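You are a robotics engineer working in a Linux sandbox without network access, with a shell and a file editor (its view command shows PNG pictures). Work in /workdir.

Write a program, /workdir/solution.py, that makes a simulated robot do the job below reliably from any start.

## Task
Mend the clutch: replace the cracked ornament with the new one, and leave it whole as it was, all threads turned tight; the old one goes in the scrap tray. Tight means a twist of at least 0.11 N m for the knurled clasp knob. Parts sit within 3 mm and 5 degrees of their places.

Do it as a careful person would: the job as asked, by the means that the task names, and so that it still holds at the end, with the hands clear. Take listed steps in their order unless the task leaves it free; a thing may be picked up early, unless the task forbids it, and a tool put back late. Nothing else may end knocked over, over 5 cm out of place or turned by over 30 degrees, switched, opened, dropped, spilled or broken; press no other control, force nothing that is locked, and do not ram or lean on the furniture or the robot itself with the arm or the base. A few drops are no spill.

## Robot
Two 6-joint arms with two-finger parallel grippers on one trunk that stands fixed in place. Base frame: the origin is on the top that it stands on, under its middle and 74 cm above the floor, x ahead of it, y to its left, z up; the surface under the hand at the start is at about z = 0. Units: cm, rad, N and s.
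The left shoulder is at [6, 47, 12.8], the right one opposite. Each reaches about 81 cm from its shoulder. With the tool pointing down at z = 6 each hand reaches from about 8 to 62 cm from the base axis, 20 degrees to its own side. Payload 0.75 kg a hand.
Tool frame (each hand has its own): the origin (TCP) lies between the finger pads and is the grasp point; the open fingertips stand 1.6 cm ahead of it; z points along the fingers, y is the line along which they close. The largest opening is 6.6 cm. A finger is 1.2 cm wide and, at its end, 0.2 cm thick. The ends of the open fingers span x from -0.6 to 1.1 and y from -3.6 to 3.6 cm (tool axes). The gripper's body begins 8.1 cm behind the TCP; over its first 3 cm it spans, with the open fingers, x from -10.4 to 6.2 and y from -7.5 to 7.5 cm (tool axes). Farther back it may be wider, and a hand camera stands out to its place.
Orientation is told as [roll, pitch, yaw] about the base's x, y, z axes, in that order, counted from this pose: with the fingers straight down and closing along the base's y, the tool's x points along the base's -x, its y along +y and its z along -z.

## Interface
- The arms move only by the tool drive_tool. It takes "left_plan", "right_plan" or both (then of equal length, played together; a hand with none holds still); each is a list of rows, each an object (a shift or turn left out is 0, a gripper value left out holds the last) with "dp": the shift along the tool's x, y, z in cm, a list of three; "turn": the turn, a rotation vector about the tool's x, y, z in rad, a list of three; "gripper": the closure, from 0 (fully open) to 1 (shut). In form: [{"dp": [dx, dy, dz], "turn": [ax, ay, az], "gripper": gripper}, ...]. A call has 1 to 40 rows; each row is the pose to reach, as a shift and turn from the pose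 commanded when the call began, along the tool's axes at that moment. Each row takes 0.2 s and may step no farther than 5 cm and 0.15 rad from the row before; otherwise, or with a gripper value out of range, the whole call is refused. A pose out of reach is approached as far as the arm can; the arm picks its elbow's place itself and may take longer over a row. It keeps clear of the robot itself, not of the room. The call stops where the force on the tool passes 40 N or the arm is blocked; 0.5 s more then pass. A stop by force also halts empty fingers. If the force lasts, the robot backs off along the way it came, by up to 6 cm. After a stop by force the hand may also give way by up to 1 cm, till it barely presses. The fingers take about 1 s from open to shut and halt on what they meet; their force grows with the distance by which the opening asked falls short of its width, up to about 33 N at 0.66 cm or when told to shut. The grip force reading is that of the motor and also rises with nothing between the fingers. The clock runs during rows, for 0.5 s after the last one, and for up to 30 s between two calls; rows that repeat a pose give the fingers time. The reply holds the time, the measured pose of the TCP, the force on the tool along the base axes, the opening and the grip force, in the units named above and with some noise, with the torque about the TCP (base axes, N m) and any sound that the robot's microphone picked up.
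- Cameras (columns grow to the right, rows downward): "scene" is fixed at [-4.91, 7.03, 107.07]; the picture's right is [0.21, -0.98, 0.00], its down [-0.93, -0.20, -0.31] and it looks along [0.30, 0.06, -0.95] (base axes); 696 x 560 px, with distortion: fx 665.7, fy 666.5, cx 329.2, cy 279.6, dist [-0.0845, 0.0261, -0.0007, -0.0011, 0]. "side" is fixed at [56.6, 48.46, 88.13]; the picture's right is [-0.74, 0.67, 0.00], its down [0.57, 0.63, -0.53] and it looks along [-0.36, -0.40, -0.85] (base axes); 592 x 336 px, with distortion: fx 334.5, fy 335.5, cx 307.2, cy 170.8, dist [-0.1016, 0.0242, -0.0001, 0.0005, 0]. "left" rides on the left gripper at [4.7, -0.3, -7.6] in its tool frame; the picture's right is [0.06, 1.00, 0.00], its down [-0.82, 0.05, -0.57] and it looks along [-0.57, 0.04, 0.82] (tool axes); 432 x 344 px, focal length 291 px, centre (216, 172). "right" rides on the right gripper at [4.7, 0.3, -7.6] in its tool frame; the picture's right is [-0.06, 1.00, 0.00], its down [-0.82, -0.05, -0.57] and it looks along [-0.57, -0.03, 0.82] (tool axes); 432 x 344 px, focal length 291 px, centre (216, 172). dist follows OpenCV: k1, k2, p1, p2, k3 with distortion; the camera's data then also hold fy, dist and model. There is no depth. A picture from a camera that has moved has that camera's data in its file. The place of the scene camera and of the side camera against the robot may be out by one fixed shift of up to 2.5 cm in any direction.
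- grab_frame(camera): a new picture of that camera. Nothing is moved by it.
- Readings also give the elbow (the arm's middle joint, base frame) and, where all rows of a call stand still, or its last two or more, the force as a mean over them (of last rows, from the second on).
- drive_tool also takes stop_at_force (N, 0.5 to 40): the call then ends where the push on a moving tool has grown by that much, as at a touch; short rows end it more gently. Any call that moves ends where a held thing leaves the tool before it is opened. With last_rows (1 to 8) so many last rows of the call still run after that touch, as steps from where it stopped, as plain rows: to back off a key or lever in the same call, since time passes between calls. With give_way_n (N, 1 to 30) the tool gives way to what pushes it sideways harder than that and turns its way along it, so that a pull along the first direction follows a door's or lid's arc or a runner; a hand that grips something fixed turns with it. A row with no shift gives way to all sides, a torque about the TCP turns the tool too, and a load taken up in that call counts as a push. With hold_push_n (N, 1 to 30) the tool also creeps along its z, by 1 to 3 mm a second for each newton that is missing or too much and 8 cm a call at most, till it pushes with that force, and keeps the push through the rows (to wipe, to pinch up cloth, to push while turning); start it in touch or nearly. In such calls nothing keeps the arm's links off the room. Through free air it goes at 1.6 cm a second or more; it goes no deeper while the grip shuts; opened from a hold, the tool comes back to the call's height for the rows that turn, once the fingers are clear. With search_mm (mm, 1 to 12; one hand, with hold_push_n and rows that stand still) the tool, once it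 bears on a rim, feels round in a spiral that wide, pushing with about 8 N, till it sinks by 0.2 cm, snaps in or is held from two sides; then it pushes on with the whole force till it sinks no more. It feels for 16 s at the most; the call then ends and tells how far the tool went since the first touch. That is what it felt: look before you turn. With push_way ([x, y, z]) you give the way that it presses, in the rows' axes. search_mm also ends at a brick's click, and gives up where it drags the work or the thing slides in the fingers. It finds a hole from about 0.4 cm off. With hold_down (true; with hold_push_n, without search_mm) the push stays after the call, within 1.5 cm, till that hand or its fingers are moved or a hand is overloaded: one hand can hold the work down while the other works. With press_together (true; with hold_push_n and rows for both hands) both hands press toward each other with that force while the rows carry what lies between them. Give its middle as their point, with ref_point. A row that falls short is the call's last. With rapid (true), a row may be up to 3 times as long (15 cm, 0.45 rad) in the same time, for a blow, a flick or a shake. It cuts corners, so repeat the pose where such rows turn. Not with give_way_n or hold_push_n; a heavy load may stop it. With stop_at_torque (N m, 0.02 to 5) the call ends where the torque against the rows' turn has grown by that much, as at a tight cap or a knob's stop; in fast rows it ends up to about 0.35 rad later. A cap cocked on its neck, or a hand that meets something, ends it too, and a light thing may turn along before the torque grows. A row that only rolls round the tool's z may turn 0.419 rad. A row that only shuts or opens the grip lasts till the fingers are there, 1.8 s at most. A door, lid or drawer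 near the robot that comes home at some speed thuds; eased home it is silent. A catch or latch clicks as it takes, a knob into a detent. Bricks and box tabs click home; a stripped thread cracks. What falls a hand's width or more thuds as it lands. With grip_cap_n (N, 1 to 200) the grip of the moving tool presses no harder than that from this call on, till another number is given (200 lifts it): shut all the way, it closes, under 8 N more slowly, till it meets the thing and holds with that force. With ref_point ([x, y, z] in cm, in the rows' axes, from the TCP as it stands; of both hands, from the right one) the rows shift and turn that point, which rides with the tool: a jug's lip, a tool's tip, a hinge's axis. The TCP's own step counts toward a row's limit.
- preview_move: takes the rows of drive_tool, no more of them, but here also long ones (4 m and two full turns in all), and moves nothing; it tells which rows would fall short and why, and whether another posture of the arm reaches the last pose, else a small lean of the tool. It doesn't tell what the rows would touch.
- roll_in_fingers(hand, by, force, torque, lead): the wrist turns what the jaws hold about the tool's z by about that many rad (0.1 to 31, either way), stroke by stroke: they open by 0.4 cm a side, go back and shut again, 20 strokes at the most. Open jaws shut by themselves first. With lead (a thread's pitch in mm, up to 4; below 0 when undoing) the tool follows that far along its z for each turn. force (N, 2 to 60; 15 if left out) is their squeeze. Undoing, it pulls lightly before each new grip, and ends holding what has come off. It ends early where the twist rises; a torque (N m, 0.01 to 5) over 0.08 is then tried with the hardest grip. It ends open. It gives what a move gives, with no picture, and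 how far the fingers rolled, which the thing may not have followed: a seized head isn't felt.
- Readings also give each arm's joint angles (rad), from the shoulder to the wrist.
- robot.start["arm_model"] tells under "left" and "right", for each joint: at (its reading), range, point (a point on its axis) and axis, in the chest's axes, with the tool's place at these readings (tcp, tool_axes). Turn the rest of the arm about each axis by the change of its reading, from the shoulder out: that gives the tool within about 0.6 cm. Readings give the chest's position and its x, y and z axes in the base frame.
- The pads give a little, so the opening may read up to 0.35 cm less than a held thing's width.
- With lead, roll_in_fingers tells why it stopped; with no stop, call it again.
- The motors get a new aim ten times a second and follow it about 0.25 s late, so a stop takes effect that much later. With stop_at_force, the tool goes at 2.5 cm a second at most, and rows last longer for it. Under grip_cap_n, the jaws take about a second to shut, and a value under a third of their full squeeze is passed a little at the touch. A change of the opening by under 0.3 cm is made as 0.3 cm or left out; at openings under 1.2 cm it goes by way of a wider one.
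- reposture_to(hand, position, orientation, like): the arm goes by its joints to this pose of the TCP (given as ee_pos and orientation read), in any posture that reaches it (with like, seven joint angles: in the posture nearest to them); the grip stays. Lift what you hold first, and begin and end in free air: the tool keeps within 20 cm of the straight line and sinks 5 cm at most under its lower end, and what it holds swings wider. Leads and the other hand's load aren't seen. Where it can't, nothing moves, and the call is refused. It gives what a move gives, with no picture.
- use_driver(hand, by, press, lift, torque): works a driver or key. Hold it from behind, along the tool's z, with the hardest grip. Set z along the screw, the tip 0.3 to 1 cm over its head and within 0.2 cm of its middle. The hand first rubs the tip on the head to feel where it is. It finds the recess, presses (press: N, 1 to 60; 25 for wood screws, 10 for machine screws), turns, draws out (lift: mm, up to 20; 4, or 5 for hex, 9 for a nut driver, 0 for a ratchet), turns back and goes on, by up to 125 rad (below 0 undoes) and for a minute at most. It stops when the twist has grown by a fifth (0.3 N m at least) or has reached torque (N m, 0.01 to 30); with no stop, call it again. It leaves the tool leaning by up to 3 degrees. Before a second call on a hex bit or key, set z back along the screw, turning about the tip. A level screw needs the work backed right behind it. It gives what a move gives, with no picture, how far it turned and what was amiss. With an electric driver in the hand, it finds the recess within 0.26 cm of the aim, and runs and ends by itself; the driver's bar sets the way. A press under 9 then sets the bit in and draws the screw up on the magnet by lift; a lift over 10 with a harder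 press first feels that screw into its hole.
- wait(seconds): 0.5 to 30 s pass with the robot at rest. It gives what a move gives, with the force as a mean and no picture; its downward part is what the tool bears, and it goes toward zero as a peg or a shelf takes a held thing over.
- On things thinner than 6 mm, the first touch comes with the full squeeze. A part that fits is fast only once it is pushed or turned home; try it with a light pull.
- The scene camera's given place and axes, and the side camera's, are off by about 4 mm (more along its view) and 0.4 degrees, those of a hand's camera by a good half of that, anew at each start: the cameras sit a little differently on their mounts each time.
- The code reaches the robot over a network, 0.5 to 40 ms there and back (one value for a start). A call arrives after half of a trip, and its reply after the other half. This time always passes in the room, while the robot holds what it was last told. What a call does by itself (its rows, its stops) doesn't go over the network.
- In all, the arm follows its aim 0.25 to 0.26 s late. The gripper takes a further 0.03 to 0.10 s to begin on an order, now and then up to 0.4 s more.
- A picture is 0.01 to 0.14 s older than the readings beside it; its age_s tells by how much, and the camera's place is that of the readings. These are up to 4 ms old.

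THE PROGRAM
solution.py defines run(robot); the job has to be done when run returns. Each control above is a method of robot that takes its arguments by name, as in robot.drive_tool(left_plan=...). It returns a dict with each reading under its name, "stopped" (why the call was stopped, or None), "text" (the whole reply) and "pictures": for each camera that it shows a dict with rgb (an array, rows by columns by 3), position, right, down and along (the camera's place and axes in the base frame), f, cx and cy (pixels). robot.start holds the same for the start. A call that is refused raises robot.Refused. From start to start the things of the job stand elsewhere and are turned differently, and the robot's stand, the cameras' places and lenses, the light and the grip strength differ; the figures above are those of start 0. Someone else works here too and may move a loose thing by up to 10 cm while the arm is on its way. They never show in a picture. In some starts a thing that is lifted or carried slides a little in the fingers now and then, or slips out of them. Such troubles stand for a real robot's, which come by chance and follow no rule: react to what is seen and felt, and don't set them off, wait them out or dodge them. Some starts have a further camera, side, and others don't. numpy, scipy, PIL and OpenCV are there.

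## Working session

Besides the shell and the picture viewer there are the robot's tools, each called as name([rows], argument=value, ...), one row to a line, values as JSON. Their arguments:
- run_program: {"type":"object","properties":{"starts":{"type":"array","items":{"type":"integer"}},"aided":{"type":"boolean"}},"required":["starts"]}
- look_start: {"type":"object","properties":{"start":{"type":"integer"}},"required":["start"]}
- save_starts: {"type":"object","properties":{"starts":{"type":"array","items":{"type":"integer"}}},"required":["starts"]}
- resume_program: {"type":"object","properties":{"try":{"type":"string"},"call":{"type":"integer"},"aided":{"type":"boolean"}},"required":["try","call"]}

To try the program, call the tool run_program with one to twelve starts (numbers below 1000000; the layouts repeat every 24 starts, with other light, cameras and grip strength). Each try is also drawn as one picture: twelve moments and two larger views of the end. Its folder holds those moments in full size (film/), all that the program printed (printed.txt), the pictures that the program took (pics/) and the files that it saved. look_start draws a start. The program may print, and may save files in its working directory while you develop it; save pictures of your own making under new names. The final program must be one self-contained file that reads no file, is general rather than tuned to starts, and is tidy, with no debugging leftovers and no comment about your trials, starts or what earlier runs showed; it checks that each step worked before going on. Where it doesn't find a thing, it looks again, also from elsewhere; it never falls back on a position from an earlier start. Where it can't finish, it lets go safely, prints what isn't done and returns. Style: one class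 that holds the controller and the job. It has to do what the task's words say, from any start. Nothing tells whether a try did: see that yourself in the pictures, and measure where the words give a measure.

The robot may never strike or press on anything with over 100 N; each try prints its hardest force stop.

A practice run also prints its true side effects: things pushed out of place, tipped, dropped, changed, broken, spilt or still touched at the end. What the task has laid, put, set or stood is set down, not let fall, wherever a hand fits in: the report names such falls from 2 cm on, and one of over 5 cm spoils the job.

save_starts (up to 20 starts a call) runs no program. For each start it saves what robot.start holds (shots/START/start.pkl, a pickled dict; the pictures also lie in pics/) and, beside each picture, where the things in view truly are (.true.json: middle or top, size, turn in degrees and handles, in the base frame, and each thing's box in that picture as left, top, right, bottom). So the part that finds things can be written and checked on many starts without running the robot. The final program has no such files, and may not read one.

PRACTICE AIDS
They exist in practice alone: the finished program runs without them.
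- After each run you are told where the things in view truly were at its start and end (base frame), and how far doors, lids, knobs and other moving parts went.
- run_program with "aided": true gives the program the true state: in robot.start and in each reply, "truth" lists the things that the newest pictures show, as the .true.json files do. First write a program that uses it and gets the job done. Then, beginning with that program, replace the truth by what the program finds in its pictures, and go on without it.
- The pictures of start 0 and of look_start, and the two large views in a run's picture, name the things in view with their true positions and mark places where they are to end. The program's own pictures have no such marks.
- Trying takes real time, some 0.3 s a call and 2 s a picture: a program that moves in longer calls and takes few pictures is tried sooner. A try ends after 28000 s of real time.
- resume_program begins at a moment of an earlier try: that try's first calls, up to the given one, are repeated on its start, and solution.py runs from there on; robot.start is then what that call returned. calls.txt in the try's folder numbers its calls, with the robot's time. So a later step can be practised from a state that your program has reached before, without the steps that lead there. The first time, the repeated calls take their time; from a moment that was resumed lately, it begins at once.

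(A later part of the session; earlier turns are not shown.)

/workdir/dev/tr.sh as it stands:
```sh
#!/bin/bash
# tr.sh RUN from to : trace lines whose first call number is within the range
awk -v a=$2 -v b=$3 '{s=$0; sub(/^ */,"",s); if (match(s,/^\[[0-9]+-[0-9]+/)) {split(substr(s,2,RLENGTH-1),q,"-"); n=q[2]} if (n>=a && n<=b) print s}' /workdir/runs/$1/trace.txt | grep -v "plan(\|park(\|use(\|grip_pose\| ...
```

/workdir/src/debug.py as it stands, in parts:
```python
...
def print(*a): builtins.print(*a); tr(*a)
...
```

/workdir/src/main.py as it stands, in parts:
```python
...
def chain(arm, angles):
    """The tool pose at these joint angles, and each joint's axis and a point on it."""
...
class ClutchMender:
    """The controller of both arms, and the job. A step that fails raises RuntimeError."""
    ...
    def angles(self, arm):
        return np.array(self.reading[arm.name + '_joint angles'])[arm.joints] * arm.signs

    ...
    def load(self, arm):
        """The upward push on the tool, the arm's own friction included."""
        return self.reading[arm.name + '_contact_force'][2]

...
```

run_program(starts=[133,144,145,146,147,148,149,150,151,152,153,154], aided=true)

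```text
start 133: the program ran to its end; ended at 496 s after 391 calls; force stops 0; side effects: none; picture: runs/046_start133/film.png
truly, at the start (base frame, cm): ornament middle [6.4, -16.5, 1.0], turned -71.0 degrees; knurled clasp knob middle [24.0, -10.0, 15.1], turned -90.0 degrees; cracked ornament middle [24.0, -10.0, 13.1], turned -90.0 degrees; scrap tray top [39.6, 17.4, 0.4], turned -72.0 degrees; box clutch middle [24.0, -10.0, 8.0], turned -90.0 degrees; scrap tray middle [39.6, 17.4, 1.3], turned -72.0 degrees; thread spool middle [72.0, 46.0, 2.8], turned -90.0 degrees; repair ticket middle [60.4, -43.0, 3.1], turned -90.0 degrees; ribbon reel middle [70.8, 35.0, 1.3], turned -40.0 degrees; leaflet middle [62.3, -1.1, 13.3], turned -92.0 degrees
truly, at the end (base frame, cm): ornament middle [24.0, -10.2, 13.1], turned -59.0 degrees; knurled clasp knob middle [24.0, -10.1, 15.1], turned -74.0 degrees; cracked ornament middle [39.9, 16.2, 1.4], turned -78.0 degrees; scrap tray top [39.6, 17.4, 0.4], turned -72.0 degrees; box clutch middle [24.0, -10.1, 8.0], turned -91.0 degrees; scrap tray middle [39.6, 17.4, 1.3], turned -72.0 degrees; repair ticket middle [60.4, -43.0, 3.1], turned -90.0 degrees
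      [359-384 t487] tighten(right) -> 0.23
The clutch is mended.
real 547 cpu 30 sim 495.9

start 144: the program ran to its end; ended at 464 s after 383 calls; force stops 0; side effects: none; picture: runs/046_start144/film.png
truly, at the start (base frame, cm): ornament middle [36.8, -8.2, 1.0], turned -28.0 degrees; knurled clasp knob middle [19.0, 10.0, 15.1], turned -90.0 degrees; cracked ornament middle [19.0, 10.0, 13.1], turned -90.0 degrees; scrap tray top [30.2, 29.9, 0.4], turned -72.0 degrees; box clutch middle [19.0, 10.0, 8.0], turned -90.0 degrees; scrap tray middle [30.2, 29.9, 1.3], turned -72.0 degrees; leaflet middle [61.6, 14.7, 13.3], turned -95.0 degrees
truly, at the end (base frame, cm): ornament middle [18.9, 9.9, 13.1], turned 30.0 degrees; knurled clasp knob middle [19.0, 10.0, 15.1], turned -52.0 degrees; cracked ornament middle [30.4, 29.5, 1.4], turned -87.0 degrees; scrap tray top [30.2, 29.9, 0.4], turned -72.0 degrees; scrap tray middle [30.2, 29.9, 1.3], turned -72.0 degrees; box clutch middle [19.0, 10.0, 8.0], turned -91.0 degrees; repair ticket middle [55.4, -23.0, 3.1], turned -90.0 degrees
      [361-376 t455] tighten(left) -> 0.24
The clutch is mended.
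real 524 cpu 23 sim 464.1

start 145: the program ran to its end; ended at 476 s after 411 calls; force stops 0; side effects: none; picture: runs/046_start145/film.png
truly, at the start (base frame, cm): ornament middle [25.2, -13.5, 1.0], turned -37.0 degrees; knurled clasp knob middle [14.0, 5.0, 15.1], turned -90.0 degrees; cracked ornament middle [14.0, 5.0, 13.1], turned -90.0 degrees; scrap tray top [22.6, 26.1, 0.4], turned -96.0 degrees; leaflet middle [47.4, 16.2, 13.3], turned -76.0 degrees; scrap tray middle [22.6, 26.1, 1.3], turned -96.0 degrees; box clutch middle [14.0, 5.0, 8.0], turned -90.0 degrees; repair ticket middle [50.4, -28.0, 3.1], turned -90.0 degrees
truly, at the end (base frame, cm): ornament middle [14.0, 5.1, 13.1], turned -92.0 degrees; knurled clasp knob middle [14.0, 5.0, 15.1], turned 91.0 degrees; cracked ornament middle [22.5, 25.8, 1.4], turned -152.0 degrees; scrap tray top [22.6, 26.1, 0.4], turned -96.0 degrees; scrap tray middle [22.6, 26.1, 1.3], turned -96.0 degrees; repair ticket middle [50.4, -28.0, 3.1], turned -90.0 degrees; leaflet middle [47.4, 16.2, 13.3], turned -76.0 degrees; ribbon reel middle [60.8, 50.0, 1.3], turned -40.0 degrees; thread spool middle [62.0, 61.0, 2.8], turned -90.0 degrees
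      [385-404 t466] tighten(left) -> 0.25
The clutch is mended.
real 534 cpu 25 sim 476.0

start 146: the program ran to its end; ended at 456 s after 369 calls; force stops 0; side effects: none; picture: runs/046_start146/film.png
truly, at the start (base frame, cm): ornament middle [40.6, -8.0, 1.0], turned 121.0 degrees; knurled clasp knob middle [29.0, 0.0, 15.1], turned -90.0 degrees; cracked ornament middle [29.0, 0.0, 13.1], turned -90.0 degrees; scrap tray top [28.4, 34.4, 0.4], turned -128.0 degrees; box clutch middle [29.0, 0.0, 8.0], turned -90.0 degrees; scrap tray middle [28.4, 34.4, 1.3], turned -128.0 degrees; leaflet middle [60.1, -3.4, 13.3], turned -75.0 degrees
truly, at the end (base frame, cm): ornament middle [29.0, 0.0, 13.1], turned 49.0 degrees; knurled clasp knob middle [29.0, 0.0, 15.1], turned -60.0 degrees; cracked ornament middle [29.1, 32.9, 1.4], turned -140.0 degrees; scrap tray top [28.4, 34.4, 0.4], turned -128.0 degrees; scrap tray middle [28.4, 34.4, 1.3], turned -128.0 degrees
      [344-361 t445] tighten(right) -> 0.26
The clutch is mended.
real 505 cpu 26 sim 455.7

start 147: the program ran to its end; ended at 471 s after 399 calls; force stops 0; side effects: none; picture: runs/046_start147/film.png
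truly, at the start (base frame, cm): ornament middle [38.7, 0.4, 1.0], turned -6.0 degrees; knurled clasp knob middle [29.0, 5.0, 15.1], turned -90.0 degrees; cracked ornament middle [29.0, 5.0, 13.1], turned -90.0 degrees; scrap tray top [22.2, 28.2, 0.4], turned -68.0 degrees; box clutch middle [29.0, 5.0, 8.0], turned -90.0 degrees; scrap tray middle [22.2, 28.2, 1.3], turned -68.0 degrees; leaflet middle [61.2, 11.7, 13.3], turned -98.0 degrees
truly, at the end (base frame, cm): ornament middle [29.1, 4.9, 13.1], turned -1.0 degrees; knurled clasp knob middle [29.0, 5.0, 15.1], turned -89.0 degrees; cracked ornament middle [22.4, 28.0, 1.4], turned -118.0 degrees; scrap tray top [22.2, 28.2, 0.4], turned -68.0 degrees; scrap tray middle [22.2, 28.2, 1.3], turned -68.0 degrees
      [378-392 t460] tighten(left) -> 0.24
The clutch is mended.
real 526 cpu 23 sim 470.7

start 148: the program ran to its end; ended at 569 s after 475 calls; force stops 1, the hardest at 40 N; side effects: none; picture: runs/046_start148/film.png
truly, at the start (base frame, cm): ornament middle [43.3, -4.9, 1.0], turned -160.0 degrees; knurled clasp knob middle [24.0, 5.0, 15.1], turned -90.0 degrees; cracked ornament middle [24.0, 5.0, 13.1], turned -90.0 degrees; scrap tray top [35.0, 27.1, 0.4], turned -70.0 degrees; box clutch middle [24.0, 5.0, 8.0], turned -90.0 degrees; scrap tray middle [35.0, 27.1, 1.3], turned -70.0 degrees; leaflet middle [64.4, 10.0, 13.3], turned -95.0 degrees
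truly, at the end (base frame, cm): ornament middle [24.1, 5.0, 13.1], turned -137.0 degrees; knurled clasp knob middle [24.0, 5.0, 15.1], turned 89.0 degrees; cracked ornament middle [34.6, 26.8, 1.4], turned -111.0 degrees; scrap tray top [35.0, 27.1, 0.4], turned -70.0 degrees; scrap tray middle [35.0, 27.1, 1.3], turned -70.0 degrees
      !! 302 drive_tool stopped in row 1 (left hand): the force on the tool passed its limit at 40 N (the readings are from after the stop); the commanded pose is now the measured one []
Could not screw the knob on tight: the left arm was stopped: stopped in row 1 (left hand): the force on the tool passed its limit at 40 N (the readings are from after the stop); the commanded pose is now the measured one.
      [453-468 t559] tighten(left) -> 0.34
The clutch is mended.
real 597 cpu 28 sim 569.3

start 149: the program ran to its end; ended at 285 s after 259 calls; force stops 0; side effects: none; picture: runs/046_start149/film.png
truly, at the start (base frame, cm): ornament middle [27.6, -13.5, 1.0], turned -17.0 degrees; knurled clasp knob middle [24.0, 5.0, 15.1], turned -90.0 degrees; cracked ornament middle [24.0, 5.0, 13.1], turned -90.0 degrees; scrap tray top [23.8, 33.3, 0.4], turned -110.0 degrees; scrap tray middle [23.8, 33.3, 1.3], turned -110.0 degrees; box clutch middle [24.0, 5.0, 8.0], turned -90.0 degrees; leaflet middle [63.5, 8.8, 13.3], turned -97.0 degrees; ribbon reel middle [70.8, 50.0, 1.3], turned -40.0 degrees
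truly, at the end (base frame, cm): ornament middle [27.6, -13.5, 1.0], turned -17.0 degrees; knurled clasp knob middle [13.0, 5.1, 1.0], turned 90.0 degrees; cracked ornament middle [24.6, 33.1, 1.4], turned -129.0 degrees; scrap tray top [23.8, 33.3, 0.4], turned -110.0 degrees; box clutch middle [23.9, 5.1, 8.0], turned -90.0 degrees; repair ticket middle [60.4, -28.0, 3.1], turned -90.0 degrees; leaflet middle [63.5, 8.8, 13.3], turned -97.0 degrees
Could not fit the new ornament: the left arm does not get to its place.
the left arm cannot rise here.
Could not fit the new ornament: the left arm cannot rise here.
the left arm cannot rise here.
Could not fit the new ornament: the left arm cannot rise here.
the left arm cannot rise here.
Could not fit the new ornament: the left arm cannot rise here.
the left arm cannot rise here.
Could not fit the new ornament: the left arm cannot rise here.
the left arm cannot rise here.
Could not fit the new ornament: the left arm cannot rise here.
the left arm cannot rise here.
Could not fit the new ornament: the left arm cannot rise here.
the left arm cannot rise here.
Could not fit the new ornament: the left arm cannot rise here.
the left arm cannot rise here.
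Could not fit the new ornament: the left arm cannot rise here.
the left arm cannot rise here.
Could not fit the new ornament: the left arm cannot rise here.
the left arm cannot rise here.
the left arm cannot rise here.
Not done: fit the new ornament; screw the knob on tight.
real 316 cpu 20 sim 285.1

start 150: the program ran to its end; ended at 663 s after 538 calls; force stops 0; side effects: none; picture: runs/046_start150/film.png
truly, at the start (base frame, cm): ornament middle [16.6, -20.5, 1.0], turned 36.0 degrees; knurled clasp knob middle [24.0, 0.0, 15.1], turned -90.0 degrees; cracked ornament middle [24.0, 0.0, 13.1], turned -90.0 degrees; scrap tray top [17.6, 25.8, 0.4], turned -79.0 degrees; box clutch middle [24.0, 0.0, 8.0], turned -90.0 degrees; scrap tray middle [17.6, 25.8, 1.3], turned -79.0 degrees; leaflet middle [67.1, 0.7, 13.3], turned -93.0 degrees
truly, at the end (base frame, cm): ornament middle [23.9, 0.0, 13.1], turned -30.0 degrees; knurled clasp knob middle [24.0, 0.1, 15.1], turned 154.0 degrees; cracked ornament middle [18.5, 26.0, 1.4], turned -108.0 degrees; scrap tray top [17.6, 25.8, 0.4], turned -79.0 degrees; scrap tray middle [17.6, 25.8, 1.3], turned -79.0 degrees; repair ticket middle [60.4, -33.0, 3.1], turned -90.0 degrees
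      !! 284 drive_tool stopped in row 4 (left hand): the held thing left the tool; the commanded pose is now the measured one []
Could not screw the knob on tight: the knob slipped out of the fingers.
      [508-530 t653] tighten(left) -> 0.23
The clutch is mended.
real 671 cpu 38 sim 663.3

start 151: the program ran to its end; ended at 429 s after 352 calls; force stops 0; side effects: none; picture: runs/046_start151/film.png
truly, at the start (base frame, cm): ornament middle [27.1, 11.7, 1.0], turned -75.0 degrees; knurled clasp knob middle [11.0, 10.0, 15.1], turned 90.0 degrees; cracked ornament middle [11.0, 10.0, 13.1], turned 90.0 degrees; scrap tray top [19.7, -13.3, 0.4], turned 90.0 degrees; box clutch middle [11.0, 10.0, 8.0], turned 90.0 degrees
truly, at the end (base frame, cm): ornament middle [11.0, 10.2, 13.1], turned -30.0 degrees; knurled clasp knob middle [11.0, 10.1, 15.1], turned -83.0 degrees; cracked ornament middle [19.8, -13.0, 1.4], turned 8.0 degrees; scrap tray top [19.7, -13.3, 0.4], turned 90.0 degrees; scrap tray middle [19.7, -13.3, 1.3], turned 90.0 degrees; box clutch middle [11.0, 10.1, 8.0], turned 90.0 degrees
      [330-345 t419] tighten(left) -> 0.22
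The clutch is mended.
real 478 cpu 22 sim 428.8

start 152: the program ran to its end; ended at 501 s after 400 calls; force stops 0; side effects: none; picture: runs/046_start152/film.png
truly, at the start (base frame, cm): ornament middle [20.5, -18.1, 1.0], turned 101.0 degrees; knurled clasp knob middle [29.0, -5.0, 15.1], turned -90.0 degrees; cracked ornament middle [29.0, -5.0, 13.1], turned -90.0 degrees; scrap tray top [40.9, 22.8, 0.4], turned -60.0 degrees; box clutch middle [29.0, -5.0, 8.0], turned -90.0 degrees; scrap tray middle [40.9, 22.8, 1.3], turned -60.0 degrees
truly, at the end (base frame, cm): ornament middle [29.1, -5.0, 13.1], turned 89.0 degrees; knurled clasp knob middle [29.0, -5.1, 15.1], turned -26.0 degrees; cracked ornament middle [41.3, 22.3, 1.4], turned -106.0 degrees; scrap tray top [40.9, 22.8, 0.4], turned -60.0 degrees; scrap tray middle [40.9, 22.8, 1.3], turned -60.0 degrees
      !! 248 drive_tool stopped in row 4 (right hand): the held thing left the tool; the commanded pose is now the measured one []
Could not screw the knob on tight: the knob slipped out of the fingers.
      [373-392 t490] tighten(right) -> 0.22
The clutch is mended.
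real 539 cpu 29 sim 500.7

start 153: the program ran to its end; ended at 485 s after 405 calls; force stops 0; side effects: none; picture: runs/046_start153/film.png
truly, at the start (base frame, cm): ornament middle [18.8, -4.8, 1.0], turned 50.0 degrees; knurled clasp knob middle [29.0, 0.0, 15.1], turned -90.0 degrees; cracked ornament middle [29.0, 0.0, 13.1], turned -90.0 degrees; scrap tray top [38.7, 32.8, 0.4], turned -83.0 degrees; box clutch middle [29.0, 0.0, 8.0], turned -90.0 degrees; scrap tray middle [38.7, 32.8, 1.3], turned -83.0 degrees; leaflet middle [68.6, 12.6, 13.3], turned -86.0 degrees
truly, at the end (base frame, cm): ornament middle [29.0, 0.0, 13.1], turned -122.0 degrees; knurled clasp knob middle [29.0, 0.1, 15.1], turned -148.0 degrees; cracked ornament middle [39.1, 31.7, 1.4], turned -126.0 degrees; scrap tray top [38.7, 32.8, 0.4], turned -83.0 degrees; scrap tray middle [38.7, 32.8, 1.3], turned -83.0 degrees
Could not screw the knob on tight: the knob is not where it was.
      [380-397 t474] tighten(left) -> 0.22
The clutch is mended.
real 531 cpu 26 sim 485.3

start 154: the program ran to its end; ended at 436 s after 369 calls; force stops 0; side effects: none; picture: runs/046_start154/film.png
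truly, at the start (base frame, cm): ornament middle [43.3, 0.7, 1.0], turned -177.0 degrees; knurled clasp knob middle [29.0, 10.0, 15.1], turned -90.0 degrees; cracked ornament middle [29.0, 10.0, 13.1], turned -90.0 degrees; scrap tray top [24.4, 36.5, 0.4], turned -84.0 degrees; scrap tray middle [24.4, 36.5, 1.3], turned -84.0 degrees; box clutch middle [29.0, 10.0, 8.0], turned -90.0 degrees; leaflet middle [63.1, 21.6, 13.3], turned -79.0 degrees
truly, at the end (base frame, cm): ornament middle [29.0, 10.2, 13.1], turned -122.0 degrees; knurled clasp knob middle [29.1, 10.1, 15.1], turned -85.0 degrees; cracked ornament middle [23.9, 36.1, 1.4], turned -114.0 degrees; scrap tray top [24.4, 36.5, 0.4], turned -84.0 degrees; scrap tray middle [24.4, 36.5, 1.3], turned -84.0 degrees; box clutch middle [29.1, 10.1, 8.0], turned -90.0 degrees
      [348-362 t426] tighten(left) -> 0.23
The clutch is mended.
real 479 cpu 23 sim 435.7
```

```bash
cd /workdir; grep -n "Could not" runs/046_start149/trace.txt | head -2; awk '/Could not/{exit} {print}' runs/046_start149/trace.txt | tail -60 | cut -c1-250
```

```text
148:Could not fit the new ornament: the left arm does not get to its place.
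160:Could not fit the new ornament: the left arm cannot rise here.
        [118-118 t153] settle(left,T[13.63  5.33  5.33]z[-0.1  0.1],0.40) -> None miss [ 0.02 -0.13  0.04] [-0.37  0.32  0.48]
      [114-118 t153] hover(left,[13.62  5.33  1.26],0.00) -> None
        [119-128 t160] slide(left,[-0.01  0.01  0.58],T[13.62  5.33  1.26]z[0. 0.],-1.50,0.40,0.40) -> False TRUE [13.1, 5.1, 1.0] tilt 1
      [119-130 t163] put_down(left,[13.62  5.33  1.26]) -> None
    [114-130 t163] set_aside(left) -> None
  [15-130 t163] take_knob_off(False) -> None
      [131-130 t163] park(right) -> None
    [131-130 t163] use(left) -> None
      [131-130 t163] plan(cracked ornament,[[24.67  5.55 13.36],[24.72 33.53  1.4 ]],[left,right]) -> {arm=left lean=0 yaws=[0.05,-0.62]}
        [131-130 t163] park(right) -> None
      [131-130 t163] use(left) -> None
          [132-131 t166] plan(cracked ornament,[[24.67  5.55 13.36]],[left],[0]) -> {arm=left lean=0 yaws=[0.05]}
        [132-131 t166] grip_pose(left,cracked ornament,[24.67  5.55 13.36],0) -> T[24.87  5.56 14.31]z[0. 0.]
        [132-135 t176] travel(left,T[24.87  5.56 17.31]z[0. 0.]) -> None
        [136-136 t176] watch_clutch(left) -> True hits 125 share 0.96 clutch T[24.67  5.58 12.26]z[0.2 0.2] sd [0.26 0.48 0.29]
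        [137-143 t182] settle(left,T[24.87  5.59 15.41]z[0. 0.]) -> None miss [ 0.01 -0.11  0.11] [ 0.45 -0.21 -0.07]
        [144-144 t182] watch_clutch(left) -> True hits 126 share 0.94 clutch T[24.66  5.63 12.39]z[0.5 0.1] sd [0.26 0.48 0.27]
        [145-155 t190] slide(left,[0.20,0,0.95],T[24.67  5.63 13.39]z[0.5 0.1],0) -> True
      [131-155 t190] reach_stud(left,cracked ornament,0,0.00) -> None
      [156-156 t191] grasp(left,cracked ornament,T[24.67  5.63 13.39]z[0.5 0.1]) -> None rel [ 0.03 -0.04  1.  ] tilt 0.1 TRUE [-0.1  0.   1. ] tilt 0 yaw -90.0 cl [24.0, 5.1, 8.0] 0 undone 44.3 tw -0.02 open 3.65 F [2.8, -4.2, 3.8] M [0.04, 0.05, -0
        [157-164 t197] slide(left,[0.09 0.07 0.99],T[24.66  5.63 12.39]z[0.5 0.1],1.60,0.15) -> True rel [-0.08  0.08  1.65] tilt 0.4 TRUE [0.  0.1 1.6] tilt 1 yaw -90.0 cl [23.9, 5.1, 8.0] 0
        [166-165 t197] watch_held(left,..) -> True hits 43 share 0.51 held T[0.25 0.02 0.86]z[-0.9 -0.5] rel [-0.23  0.02  1.78] tilt 0.4 TRUE [0.  0.1 1.6] tilt 1 yaw -90.0 cl [23.9, 5.1, 8.0] 0
        [166-165 t197] watch_clutch(left,..,True) -> True hits 106 share 0.92 clutch T[24.52  5.51 12.5 ]z[0.2 0.1] sd [0.26 0.48 0.27] rel [-0.09  0.14  1.68] tilt 0.6 TRUE [0.  0.1 1.6] tilt 1 yaw -90.0 cl [23.9, 5.1, 8.0] 0
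        [166-178 t207] slide(left,[0.09 0.07 0.99],T[24.66  5.63 12.39]z[0.5 0.1],4.60,0.15) -> True rel [-0.02 -0.02  4.96] tilt 0.5 TRUE [ 0.  -0.1  4.9] tilt 1 yaw -90.0 cl [23.9, 5.1, 8.0] 0
        [180-179 t207] watch_held(left,..) -> True hits 42 share 0.49 held T[0.24 0.02 0.87]z[-1.  -0.4] rel [-0.01 -0.02  4.95] tilt 0.5 TRUE [ 0.  -0.1  4.9] tilt 1 yaw -90.0 cl [23.9, 5.1, 8.0] 0
        [180-179 t207] watch_clutch(left,..,True) -> True hits 137 share 0.98 clutch T[24.58  5.55 12.45]z[0.2 0.3] sd [0.26 0.48 0.27] rel [-0.07 -0.06  4.99] tilt 0.7 TRUE [ 0.  -0.1  4.9] tilt 1 yaw -90.0 cl [23.9, 5.1, 8.0] 0
      [157-179 t207] lift_off(left) -> True
    [131-179 t207] take_off(cracked ornament,[24.72 33.53  1.4 ],0.00) -> {arm=left lean=0 yaws=[0.05,-0.62]}
        [180-179 t207] plan(cracked ornament,[[24.72 33.53  1.66]],[left],[0]) -> {arm=left lean=0 yaws=[-0.62]}
      [180-179 t207] grip_pose(left,cracked ornament,[24.72 33.53  1.66],0,[0.24 0.02 0.87]) -> T[24.9  33.37  2.53]z[ 0. -0.]
      [180-182 t213] travel(left,T[24.9  33.37  6.03]z[ 0. -0.]) -> None
      [183-183 t214] settle(left,T[24.9  33.37  6.03]z[ 0. -0.],0.40) -> None miss [ 0.19 -0.04 -0.1 ] [ 0.05 -0.16  0.13]
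    [180-183 t214] hover(left,[24.72 33.53  1.66],0) -> None
    [184-184 t214] over_tray(left,1.20) -> True
      [185-194 t221] slide(left,[0.24 0.02 0.87],T[24.72 33.53  1.66]z[0. 0.],-1.50,0.40,0.40) -> False TRUE [24.6, 33.1, 1.4] tilt 1
    [185-196 t225] put_down(left,[24.72 33.53  1.66]) -> None
      [197-199 t229] travel(left,T[19.19 36.83 13.37]z[ 0. -0.]) -> None
    [197-199 t229] face(left,[24.72 33.53  1.66],22) -> None
  [131-200 t229] scrap_old_ornament(False) -> None
          [201-202 t232] travel(left,T[28.   45.12 28.  ]z[ 0. -0.]) -> None
        [201-202 t232] park(left,right) -> None
      [201-203 t232] search(new ornament,1.00,None,..) -> [ 28.46 -12.9    1.  ]
    [201-203 t232] find(new ornament) -> None
      [204-203 t232] plan(new ornament,[[ 28.46 -12.9    1.  ],[24.58  5.56 13.45]],[left,right],[0,0.15,0.30,0.45,0.60,-0.30,-0.50]) -> {arm=left lean=0.30 yaws=[-1.21,0.05]}
          [204-203 t232] park(right) -> None
        [204-203 t232] use(left) -> None
            [205-206 t242] travel(left,T[25.46 -6.26  9.97]z[  4.  -10.7]) -> None
          [205-206 t242] face(left,[ 28.46 -12.9    1.26],20,0,False) -> None
            [208-210 t247] travel(left,T[ 27.55 -10.76   7.38]z[  7.8 -20.9]) -> None
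          [208-210 t247] face(left,[ 28.51 -12.97   1.26],14,0,True) -> None
        [205-211 t247] spot(left,new ornament) -> True hits 3 share 0.23 rest [ 28.45 -12.95   1.43] axis [0. 0. 1.] TRUE [27.6, -13.5, 1.0] tilt 0
        [212-211 t247] plan(new ornament,[[ 28.45 -12.95   1.43]],[left],[0.30]) -> {arm=left lean=0.30 yaws=[-1.21]}
          [212-211 t247] plan(new ornament,[[ 28.45 -12.95   1.43]],[left],[0.30]) -> {arm=left lean=0.30 yaws=[-1.21]}
        [212-211 t247] grip_pose(left,new ornament,[ 28.45 -12.95   1.43],0.30) -> T[ 28.42 -12.87   2.4 ]z[  5.9 -15.9]
          [212-214 t254] travel(left,T[ 28.42 -12.87   5.4 ]z[  5.9 -15.9]) -> None
          [215-223 t261] settle(left,T[ 28.42 -12.87   5.4 ]z[  5.9 -15.9],0.30) -> RAISED miss [-0.82  1.4  -0.22] [ 0.52  8.09 -0.91]
        [212-223 t261] reach_table(left,new ornament,T[ 28.42 -12.87   2.4 ]z[  5.9 -15.9]) -> RAISED
      [204-223 t261] pick_up(left,new ornament,0.30) -> RAISED
    [204-223 t261] fetch(new ornament,[24.58  5.56 13.45],[left,right]) -> RAISED
  [201-223 t261] fit_new_ornament(False) -> RAISED
```

```bash
cd /workdir; dev/tr.sh 046_start148 255 310 250
```

```text
[259-258 t300] watch_clutch(left,..,True) -> True hits 113 share 0.98 clutch T[24.    4.72 12.49]z[ 0.1 -0.1]
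[257-258 t300] height_on_stud(left,new ornament) -> 0.03 hits 16 share 0.63
[180-258 t300] fit_new_ornament(False)
[260-267 t311] spot(left,knob) -> True hits 70 share 0.88 rest [12.27  2.31  1.23] axis [-0.  0.  1.] TRUE [12.1, 2.6, 1.0] tilt 0
[269-269 t315] settle(left,T[12.2   2.24  5.08]z[-0. -0.],0.30) miss [ 0.08  0.12 -0.06] [ 0.2   0.04 -0.07]
[270-270 t315] stays(left,knob) -> True hits 53 share 0.66 rest [12.26  2.43  1.44] axis [-0.  0.  1.] TRUE [12.1, 2.6, 1.0] tilt 0
[271-272 t317] settle(left,T[12.19  2.35  3.29]z[-0. -0.]) miss [ 0.02  0.14 -0.09] [0.18 0.16 0.38]
[273-278 t321] slide(left,[0.1  0.   0.85],T[12.26  2.43  1.44]z[0. 0.],0,0.12,0.40) -> True
[279-279 t321] stays(left,knob) -> True hits 50 share 0.62 rest [12.31  2.45  1.4 ] axis [-0.  0.  1.] TRUE [12.1, 2.6, 1.0] tilt 0
[268-279 t321] reach_table(left,knob,T[12.2   2.24  2.08]z[-0. -0.]) -> True
[280-280 t323] grasp(left,knob,T[12.31  2.45  1.4 ]z[0. 0.]) TRUE [12.1, 2.6, 1.0] tilt 0 undone 44.4 tw -0.09 open 2.31 F [-1.1, 2.3, 2.3] M [-0.07, -0.1, -0.09]
[283-282 t324] watch_held(left,..) -> True hits 46 share 0.92 held T[-0.03 -0.01  0.86]z[-0.   0.1] TRUE [12.0, 3.3, 2.7] tilt 2
[259-282 t324] pick_up(left,knob,0) -> True
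[259-282 t324] fetch(knob,[24.01  4.72 15.49],[left],[0]) -> {arm=left lean=0 yaws=[-2.33,0.03]}
[287-286 t332] watch_held(left,..) -> True hits 40 share 0.80 held T[ 0.02 -0.01  0.77]z[-0.  0.] rel [ 0.05 -0.11  7.32] tilt 0.8 TRUE [ 0.1 -0.2  7.2] tilt 0 yaw -64.0 cl [24.0, 5.1, 8.0] 0
[287-286 t332] watch_clutch(left,..,True) -> True hits 144 share 0.98 clutch T[23.98  4.77 12.5 ]z[0.2 0.1] rel [ 0.07 -0.15  7.3 ] tilt 0.6 TRUE [ 0.1 -0.2  7.2] tilt 0 yaw -64.0 cl [24.0, 5.1, 8.0] 0
[287-287 t333] settle(left,T[24.01  4.79 18.78]z[-0.1 -0.1]) miss [ 0.03 -0.1  -0.01] [ 0.27  0.01 -0.15]
[289-288 t333] watch_held(left,..) -> True hits 47 share 0.92 held T[ 0.07 -0.02  0.7 ]z[0.1 0.1] rel [-0.   -0.11  5.56] tilt 0.4 TRUE [ 0.  -0.1  5.3] tilt 0 yaw -64.0 cl [24.0, 5.1, 8.0] 0
[289-288 t333] watch_clutch(left,..,False) -> True hits 120 share 0.96 clutch T[23.98  4.72 12.48]z[0.1 0.1] rel [-0.01 -0.07  5.51] tilt 0.3 TRUE [ 0.  -0.1  5.3] tilt 0 yaw -64.0 cl [24.0, 5.1, 8.0] 0
[289-294 t337] slide(left,[ 0.06 -0.02  1.7 ],T[23.98  4.72 12.48]z[0.1 0.1],3.05) -> True rel [ 0.13 -0.03  3.81] tilt 0.0 TRUE [0.2 0.  3.7] tilt 1 yaw -64.0 cl [24.0, 5.1, 8.0] 0
[296-295 t337] watch_held(left,..) -> True hits 49 share 0.98 held T[ 0.05 -0.02  0.71]z[0. 0.] rel [ 0.14 -0.04  3.8 ] tilt 0.1 TRUE [0.2 0.  3.7] tilt 1 yaw -64.0 cl [24.0, 5.1, 8.0] 0
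[296-295 t337] watch_clutch(left,..,False) -> True hits 91 share 0.96 clutch T[24.01  4.7  12.43]z[0.1 0.1] rel [ 0.12 -0.01  3.82] tilt 0.1 TRUE [0.2 0.  3.7] tilt 1 yaw -64.0 cl [24.0, 5.1, 8.0] 0
[296-299 t341] centre(left,[ 0.05 -0.03  1.71],T[24.01  4.7  12.43]z[0.1 0.1],0.06) rel [-0.03 -0.03  3.82] tilt 0.2 TRUE [ 0.  -0.1  3.7] tilt 1 yaw -64.0 cl [24.0, 5.1, 8.0] 0
!! 302 drive_tool stopped in row 1 (left hand): the force on the tool passed its limit at 40 N (the readings are from after the stop); the commanded pose is now the measured one []
[300-302 t343] slide(left,[ 0.05 -0.03  1.71],T[24.01  4.7  12.43]z[0.1 0.1],2.20,0.10,0.18) -> RAISED rel [-0.07  0.01  3.61] tilt 0.3 TRUE [0.  0.  3.5] tilt 1 yaw -72.0 cl [24.0, 5.1, 8.0] 0
[283-302 t343] offer(left,0.03,0) -> RAISED
[283-302 t343] start_thread(left,0.03) -> RAISED
[259-302 t343] put_knob_on(False) -> RAISED
Could not screw the knob on tight: the left arm was stopped: stopped in row 1 (left hand): the force on the tool passed its limit at 40 N (the readings are from after the stop); the commanded pose is now the measured one.
[303-302 t343] free_spot(knob,[left,-0.00],[left,0],7) -> [12.3   2.6   1.07]
[306-306 t352] settle(left,T[12.28  2.55  5.28]z[0. 0.],0.40) miss [ 0.    0.07 -0.1 ] [-0.36 -0.24  0.28]
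[303-306 t352] hover(left,[12.3   2.6   1.07],-0.00)
```

```bash
cd /workdir; cat > dev/z4.py <<'E'
import sys,pickle,warnings; warnings.simplefilter('ignore')
sys.path.insert(0,'/workdir/src')
from main import *
np.set_printoptions(precision=3,suppress=True,linewidth=200)
run,name,a,b=sys.argv[1],sys.argv[2],int(sys.argv[3]),int(sys.argv[4])
L=[e for e in pickle.load(open(f'/workdir/runs/{run}/log.pkl','rb')) if e[0]!='state']
job=ClutchMender(SimpleNamespace(start=L[0][2])); arm=next(x for x in job.arms if x.name==name)
for i in range(a,min(b+1,len(L))):
    n,k,r=L[i]
    if name+'_joint angles' not in r: print(i,n); continue
    job.reading=r; rows=k.get(name+'_plan',[])
    print(i,n[:5],len(rows),np.array(rows[-1].get('dp',[])) if rows else '',np.array(rows[-1].get('turn',[])) if rows else '','q',job.angles(arm),'pos',r[name+'_ee_pos'],'F',r[name+'_contact_force'],[x[:50] for x in r if ' ' in x and 'joint' not in x and 'chest' not in x], r['stopped'] or '')
if len(sys.argv)>5: print(L[int(sys.argv[5])][2]['text'][:1500]); print(L[0][2]['arm_model'][name]['range'])
E
python3 dev/z4.py 046_start149 left 204 226 216; python3 dev/z4.py 046_start148 left 294 304 302
```

```text
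204 drive 1 [] [] q [ 0.079 -0.442  1.812  0.058  1.777  0.003] pos [27.72, 44.17, 28.48] F [-3.3, 0.0, -5.6] ['left_mean force', 'right_mean force'] 
205 drive 19 [ -0.772 -50.318  10.272] [ 0.098 -0.13   1.191] q [ 1.216  0.714  0.581  0.021  1.667 -0.038] pos [25.23, -6.23, 20.11] F [-5.2, 15.0, -6.1] [] 
206 drive 5 [ 1.717 -0.337  9.807] [ 0.019 -0.016 -0.004] q [ 1.218  0.665  1.023  0.04   1.267 -0.045] pos [24.86, -6.49, 9.58] F [4.5, -12.1, 0.8] [] 
207 grab_frame
208 drive 5 [ -2.066  -0.587 -11.083] [0.002 0.001 0.026] q [ 1.223  0.703  0.546  0.04   1.695 -0.051] pos [24.44, -6.22, 21.79] F [-5.6, 14.4, -6.0] [] 
209 drive 2 [-4.824  0.931  1.85 ] [-0.011 -0.197 -0.003] q [ 1.22   0.785  0.466  0.047  1.504 -0.063] pos [26.17, -11.01, 20.74] F [-4.5, 14.4, -5.1] [] 
210 drive 6 [ 5.007  1.147 12.218] [-0.016 -0.008 -0.038] q [ 1.213  0.738  0.981  0.044  1.009 -0.059] pos [27.14, -11.63, 8.28] F [1.6, -2.2, 1.7] [] 
211 grab_frame
212 drive 6 [ -5.341  -0.603 -11.455] [0.009 0.    0.026] q [ 1.211  0.901  0.26   0.042  1.581 -0.052] pos [27.25, -11.78, 20.34] F [-2.3, 5.5, -1.6] [] 
213 drive 2 [-2.653 -0.048 -1.923] [-0.005 -0.138  0.01 ] q [ 1.211  0.944  0.164  0.042  1.522 -0.052] pos [27.91, -13.59, 21.5] F [-0.2, -1.2, -2.2] [] 
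214 drive 7 [ 7.879  0.352 13.315] [ 0.008  0.181 -0.014] q [ 1.213  1.216  0.04   0.042  1.576 -0.052] pos [27.9, -14.04, 7.9] F [4.0, -9.8, 4.9] [] 
215 drive 1 [-0.98   0.006  0.13 ] [0.006 0.    0.032] q [ 1.213  1.222  0.038  0.047  1.546 -0.08 ] pos [28.04, -14.53, 7.78] F [2.9, -10.2, 4.8] [] 
216 drive 6 [4.849 0.118 4.285] [ 0.006  0.149 -0.023] q [ 1.211  1.248  0.038  0.038  1.658 -0.08 ] pos [27.44, -12.27, 5.49] F [4.3, -10.4, 4.4] [] 
217 drive 1 [ 0.155 -0.176 -0.086] [ 0.006  0.007 -0.021] q [ 1.211  1.248  0.038  0.038  1.658 -0.08 ] pos [27.45, -12.27, 5.49] F [4.3, -9.2, 4.0] [] 
218 drive 1 [ 0.123 -0.263  0.18 ] [ 0.009  0.006 -0.02 ] q [ 1.211  1.25   0.037  0.038  1.682 -0.061] pos [27.29, -11.86, 5.41] F [3.3, -9.2, 5.1] [] 
219 drive 1 [-0.089 -0.275 -0.082] [ 0.009 -0.003  0.002] q [ 1.211  1.25   0.037  0.038  1.682 -0.061] pos [27.29, -11.86, 5.42] F [2.9, -8.9, 4.3] [] 
220 drive 1 [ 0.087 -0.264  0.093] [0.009 0.003 0.001] q [ 1.211  1.25   0.037  0.038  1.682 -0.061] pos [27.3, -11.86, 5.42] F [3.1, -8.2, 4.0] [] 
221 drive 1 [-0.    -0.269  0.007] [0.009 0.    0.001] q [ 1.211  1.25   0.037  0.058  1.71  -0.026] pos [26.74, -11.45, 5.34] F [3.8, -8.1, 3.5] [] 
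222 drive 1 [-0.285  0.181  0.005] [-0.014 -0.014  0.032] q [ 1.213  1.25   0.035  0.056  1.703 -0.042] pos [26.75, -11.62, 5.37] F [3.2, -8.1, 3.4] [] 
223 drive 1 [-0.092  0.324  0.08 ] [-0.012 -0.004  0.014] q [ 1.213  1.25   0.035  0.054  1.703 -0.042] pos [26.75, -11.63, 5.37] F [2.6, -6.8, 3.5] [] 
224 drive 1 [] [] q [ 1.213  1.25   0.035  0.054  1.703 -0.042] pos [26.74, -11.64, 5.37] F [2.1, -7.6, 2.6] ['left_mean force', 'right_mean force'] 
225 drive 0   q [ 1.213  1.25   0.035  0.054  1.703 -0.042] pos [26.73, -11.64, 5.37] F [3.7, -5.5, 3.1] ['left_mean force', 'right_mean force'] 
226 drive 1 [] [] q [ 1.213  1.251  0.033  0.054  1.703 -0.042] pos [26.73, -11.65, 5.37] F [2.5, -6.6, 2.8] ['left_mean force', 'right_mean force'] 
time: 256.2
left_ee_pos: [27.44, -12.27, 5.49]
left_orientation: [-0.021, -0.199, -1.297]
left_contact_force: [4.3, -10.4, 4.4]
left_moment: [-0.1, -0.01, -0.11]
left_opening: 6.54
left_grasp_force: 0.0
left_joint angles: [1.211, 1.248, 0.0, 0.038, 0.038, 1.658, -0.08]
left_elbow: [16.69, 18.58, 16.7]
right_ee_pos: [27.89, -45.05, 27.95]
right_orientation: [0.002, 0.0, 0.001]
right_contact_force: [0.2, 0.4, 0.4]
right_moment: [-0.02, -0.02, -0.02]
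right_opening: 6.61
right_grasp_force: 0.1
right_joint angles: [0.087, -0.445, 0.0, 1.833, 0.002, 1.756, 0.086]
right_elbow: [-1.49, -47.7, 42.41]
left joints allow a turn about the tool's z of: [2.967, -3.142]
chest position: [-0.01, -0.0, 12.79]
chest axes: [[1.0, 0.0, 0.0], [0.0, 1.0, 0.0], [0.0, 0.0, 1.0]]
[[-3.05433, 3.05433], [-1.81514, 1.22173], [0.0, 0.0], [0.03491, 3.10669], [-3.05433, 3.05433], [-1.8326, 2.19911], [-3.05433, 3.05433]]
294 drive 1 [ 0.084 -0.113 -0.002] [ 0.003 -0.001  0.003] q [ 1.161  0.361  1.285 -0.017  1.518  1.196] pos [24.51, 5.29, 16.56] F [1.3, -2.7, 0.7] [] 
295 grab_frame
296 drive 1 [ 0.124 -0.    -0.002] [-0.002  0.001  0.003] q [ 1.161  0.361  1.285 -0.017  1.518  1.196] pos [24.5, 5.29, 16.54] F [2.1, -2.8, 1.6] [] 
297 drive 1 [ 0.134  0.026 -0.002] [-0.003  0.001  0.003] q [ 1.162  0.361  1.285 -0.017  1.531  1.196] pos [24.38, 5.48, 16.54] F [-2.0, 5.7, -1.7] [] 
298 drive 1 [-0.006 -0.172 -0.002] [ 0.008 -0.003  0.001] q [ 1.164  0.361  1.285 -0.017  1.531  1.196] pos [24.29, 5.43, 16.55] F [-0.5, 2.5, -0.2] [] 
299 drive 1 [-0.109 -0.174 -0.   ] [ 0.009 -0.004 -0.001] q [ 1.164  0.361  1.285 -0.017  1.52   1.196] pos [24.37, 5.26, 16.52] F [-0.7, 3.8, -0.8] [] 
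300 drive 1 [-0.05   0.034  0.181] [-0.001  0.    -0.001] q [ 1.164  0.361  1.285 -0.017  1.515  1.196] pos [24.4, 5.14, 16.52] F [-0.2, 0.7, 1.5] [] 
301 drive 1 [-0.02   0.109  0.181] [-0.004  0.002 -0.001] q [ 1.164  0.361  1.285 -0.017  1.513  1.196] pos [24.4, 5.15, 16.51] F [1.7, -3.5, 7.9] [] 
302 drive 1 [-0.008  0.139  0.18 ] [-0.006  0.002 -0.001] q [ 1.164  0.361  1.292 -0.016  1.515  1.196] pos [24.27, 5.31, 16.29] F [-2.9, 6.5, -2.1] ['stops so far', 'stopped in row 1 (left hand)'] stopped in row 1 (left hand): the force on the tool passed its limit at 40 N (the readings are from after the stop); the commanded pose is now the measured one
303 drive 2 [-0.04   0.072 -3.827] [-0.     0.    -0.003] q [ 1.166  0.363  1.159 -0.016  1.648  1.196] pos [24.28, 5.2, 20.18] F [-3.0, 5.8, -2.6] ['stops so far'] 
304 drive 20 [11.578 -1.849 -0.059] [-0.013 -0.016  2.366] q [ 1.424  0.328  1.236 -0.028  1.611 -0.897] pos [13.09, 2.91, 19.61] F [1.0, -2.2, -3.2] ['stops so far'] 
time: 342.7
left_ee_pos: [24.27, 5.31, 16.29]
left_orientation: [0.031, -0.005, 0.031]
left_contact_force: [-2.9, 6.5, -2.1]
left_moment: [-0.1, -0.03, -0.01]
left_opening: 2.31
left_grasp_force: 30.4
left_joint angles: [1.164, 0.361, 0.0, 1.292, -0.016, 1.515, 1.196]
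left_elbow: [12.42, 32.1, 38.77]
right_ee_pos: [27.74, -45.33, 27.74]
right_orientation: [0.021, -0.014, -0.002]
right_contact_force: [-0.5, -0.8, -0.3]
right_moment: [-0.01, 0.03, 0.01]
right_opening: 6.6
right_grasp_force: 0.0
right_joint angles: [0.058, -0.461, 0.0, 1.852, 0.019, 1.737, 0.063]
right_elbow: [-2.01, -47.49, 42.3]
left joints allow a turn about the tool's z of: [4.189, -1.745]
chest position: [0.02, -0.01, 12.79]
chest axes: [[1.0, 0.0, 0.0], [0.0, 1.0, 0.0], [0.0, 0.0, 1.0]]
stops so far: 1, the hardest at 40 N
stopped in row 1 (left hand): the force on the tool passed its limit at 40 N (the readings are from after the stop); the commanded pose is now the measured one
[[-3.05433, 3.05433], [-1.81514, 1.22173], [0.0, 0.0], [0.03491, 3.10669], [-3.05433, 3.05433], [-1.8326, 2.19911], [-3.05433, 3.05433]]
```

```bash
cd /workdir; cat > dev/z5.py <<'E'
import sys,pickle,glob,warnings; warnings.simplefilter('ignore')
sys.path.insert(0,'/workdir/src')
from main import *
from multiprocessing import Pool
np.set_printoptions(precision=2,suppress=True,linewidth=200)
def work(d):
    try: L=[e for e in pickle.load(open(d+'/log.pkl','rb')) if e[0]!='state']
    except Exception: return None
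    Q=[(i,n,np.array(e[2][n+'_joint angles'])) for i,e in enumerate(L) for n in ('left','right') if n+'_joint angles' in e[2]]
    i,n,q=min(Q,key=lambda t:t[2][3])
    return (q[3],d[14:],i,n,L[i][2][n+'_ee_pos'],max(t[2][1] for t in Q))
if __name__=='__main__':
    L=pickle.load(open('/workdir/runs/046_start149/log.pkl','rb')); job=ClutchMender(SimpleNamespace(start=L[0][2])); arm=job.arms[0]
    for e in np.arange(0,1.1,0.1):
        _,_,p=chain(arm,np.array([0,0.5,e,0,1.5,0])); print(round(e,1),norm(p[4]-p[1]).round(2),end=' | ')
    print()
    with Pool(2) as p: R=[r for r in p.map(work,sorted(glob.glob('/workdir/runs/04[1-6]*')),1) if r]
    for r in sorted(R)[:30]: print(*r)
    print(len(R))
E
python3 dev/z5.py; cat dev/f2.py
```

```text
0.0 60.3 | 0.1 60.52 | 0.2 60.59 | 0.3 60.51 | 0.4 60.28 | 0.5 59.89 | 0.6 59.36 | 0.7 58.68 | 0.8 57.85 | 0.9 56.88 | 1.0 55.76 | 
0.03 046_start149 249 left [26.64, -11.7, 5.29] 1.255
0.237 045_start130 262 left [36.62, -8.76, 20.17] 1.005
0.25 043_start122 0 right [28.51, -3.81, 28.17] 0.897
0.25 045_start143 319 right [16.19, 14.35, 20.44] 1.026
0.251 043_start125 192 left [27.57, -13.06, 22.45] 0.979
0.253 045_start133 186 left [51.6, 19.24, 21.51] 0.853
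0.265 041_start100 28 right [51.85, -2.53, 21.88] 0.976
0.267 045_start140 337 right [5.08, 19.14, 21.44] 1.002
0.269 046_start147 192 left [38.05, 4.79, 21.82] 0.925
0.281 046_start148 210 left [40.7, -1.18, 20.75] 1.009
0.283 042_start110 277 right [44.01, -9.68, 21.1] 0.948
0.297 046_start146 0 right [28.52, -3.87, 28.17] 0.906
0.298 045_start135 348 left [40.22, 0.19, 21.94] 0.977
0.321 046_start151 136 left [19.8, -12.82, 21.72] 1.0
0.326 043_start127 0 right [28.54, -3.91, 28.42] 0.853
0.342 045_start138 279 right [19.69, 23.57, 20.81] 0.995
0.37 042_start113 365 left [2.68, -12.62, 20.85] 0.955
0.37 043_start124 185 left [40.8, -1.01, 20.13] 1.002
0.375 043_start129 196 left [18.43, -4.11, 21.6] 0.789
0.382 042_start119 182 right [40.89, -1.88, 20.56] 0.977
0.408 045_start137 435 left [14.23, -4.65, 21.61] 0.997
0.415 043_start123 207 left [40.04, -6.55, 21.13] 0.99
0.424 042_start115 286 right [16.16, 3.6, 21.65] 0.784
0.435 044_start102 157 right [41.05, 15.62, 20.55] 1.0
0.443 042_start118 129 left [24.5, -4.8, 21.31] 0.778
0.45 046_start154 172 left [42.85, 2.25, 21.7] 0.908
0.457 045_start131 281 left [16.31, -5.29, 21.71] 1.012
0.469 046_start153 192 left [18.38, -3.98, 21.88] 0.742
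0.489 042_start117 192 right [29.34, 0.52, 21.08] 0.789
0.49 043_start120 170 left [36.02, -7.74, 20.64] 0.925
46
"""dry run of the plans and looks of earlier tries with the current planner"""
import sys,pickle,glob,re,warnings,time; warnings.simplefilter('ignore')
sys.path.insert(0,'/workdir/src')
from main import *
from multiprocessing import Pool
np.set_printoptions(precision=1,suppress=True,linewidth=170)
def work(d):
    L=[e for e in pickle.load(open(d+'/log.pkl','rb')) if e[0]!='state']
    job=ClutchMender(SimpleNamespace(start=L[0][2])); old=pickle.load(open(d+'/job.pkl','rb'))
    job.clutch,job.tray,job.table=old['clutch'],old['tray'],old['table']
    new=np.array(next(t['centre'] for e in L for t in e[2].get('truth',[]) if t['name']=='ornament'))
    Q={a.name:job.angles(a) for a in job.arms}; job.angles=lambda a:Q[a.name]; worst=dict(elbow=0,gap=9)
    def move(a,goal,step=3):
        for q in line(a,Q[a.name],goal,2):
            worst['elbow']=max(worst['elbow'],abs(chain(a,q)[2][2][1])); g=job.clearance(a,q)
            if g<worst['gap']: worst.update(gap=round(g,1),at=cur[0])
        Q[a.name]=goal
    job.move=move; bad=[]; cur=['']; info=[]
    def attempt(name,f):
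        cur[0]=name
        try: return f()
        except (RuntimeError,AttributeError) as e: bad.append(f'{name}: {e}')
    arm=job.nearest(job.clutch[:3,3]); c=job.clutch[:3,3]; tray=job.tray[:3,3]+(0,0,1)
    for turn,dist in ((0,24),(1,19),(-1,19)): attempt('cal',lambda:job.face(arm,c,dist,turn))
    attempt('knob',lambda:job.travel(arm,job.grip_pose(arm,job.knob,c+(0,0,3),0)))
    attempt('free',lambda:job.travel(arm,raised(job.grip_pose(arm,job.knob,job.free_spot(job.knob,(arm,0),(arm,0),7),0),3)))
    attempt('park',lambda:job.park(arm))
    p=job.plan(job.old,[c+(0,0,1),tray],job.arms); info.append(p and (p.arm.name,p.lean)); p=p or job.plan(job.old,[tray],job.arms)
    attempt('old',lambda:job.travel(p.arm,job.grip_pose(p.arm,job.old,c+(0,0,1),p.lean)))
    attempt('tray',lambda:job.travel(p.arm,raised(job.grip_pose(p.arm,job.old,tray,p.lean),3.5)))
    attempt('traylook',lambda:job.face(p.arm,tray,22)); attempt('park',lambda:job.park(p.arm))
    job.new.place=new; p=job.plan(job.new,[new,c+(0,0,1)],job.arms); info.append(p and (p.arm.name,p.lean)); p=p or job.plan(job.new,[new],job.arms)
    attempt('spot',lambda:job.face(p.arm,new,20)); attempt('spot2',lambda:job.face(p.arm,new,14,0,True))
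    attempt('new',lambda:job.travel(p.arm,raised(job.grip_pose(p.arm,job.new,new,p.lean),3)))
    attempt('stud',lambda:job.travel(p.arm,raised(job.grip_pose(p.arm,job.new,c+(0,0,1),p.lean),5))); attempt('park',lambda:job.park(p.arm))
    if len(sys.argv)>1:
        for pt in product((8,22,38),(-27,-9,9,27),[1]): attempt(f'look{pt[:2]}',lambda:job.face(job.nearest(np.array(pt)),np.array(pt),30))
    return f"{int(re.findall(r'(\d+)$',d)[0])%24:2} tray {tray[:2]} new {new[:2]} {info} elbow {worst['elbow']:.1f} gap {worst['gap']} {worst.get('at')} {bad}"
if __name__=='__main__':
    ds={int(re.findall(r'(\d+)$',d)[0])%24:d for d in sorted(glob.glob('/workdir/runs/02[5-9]_*')+glob.glob('/workdir/runs/031_*')) if glob.glob(d+'/job.pkl')}
    with Pool(2) as p:
        for r in p.imap(work,[ds[k] for k in sorted(ds)]): print(r,flush=True)
```

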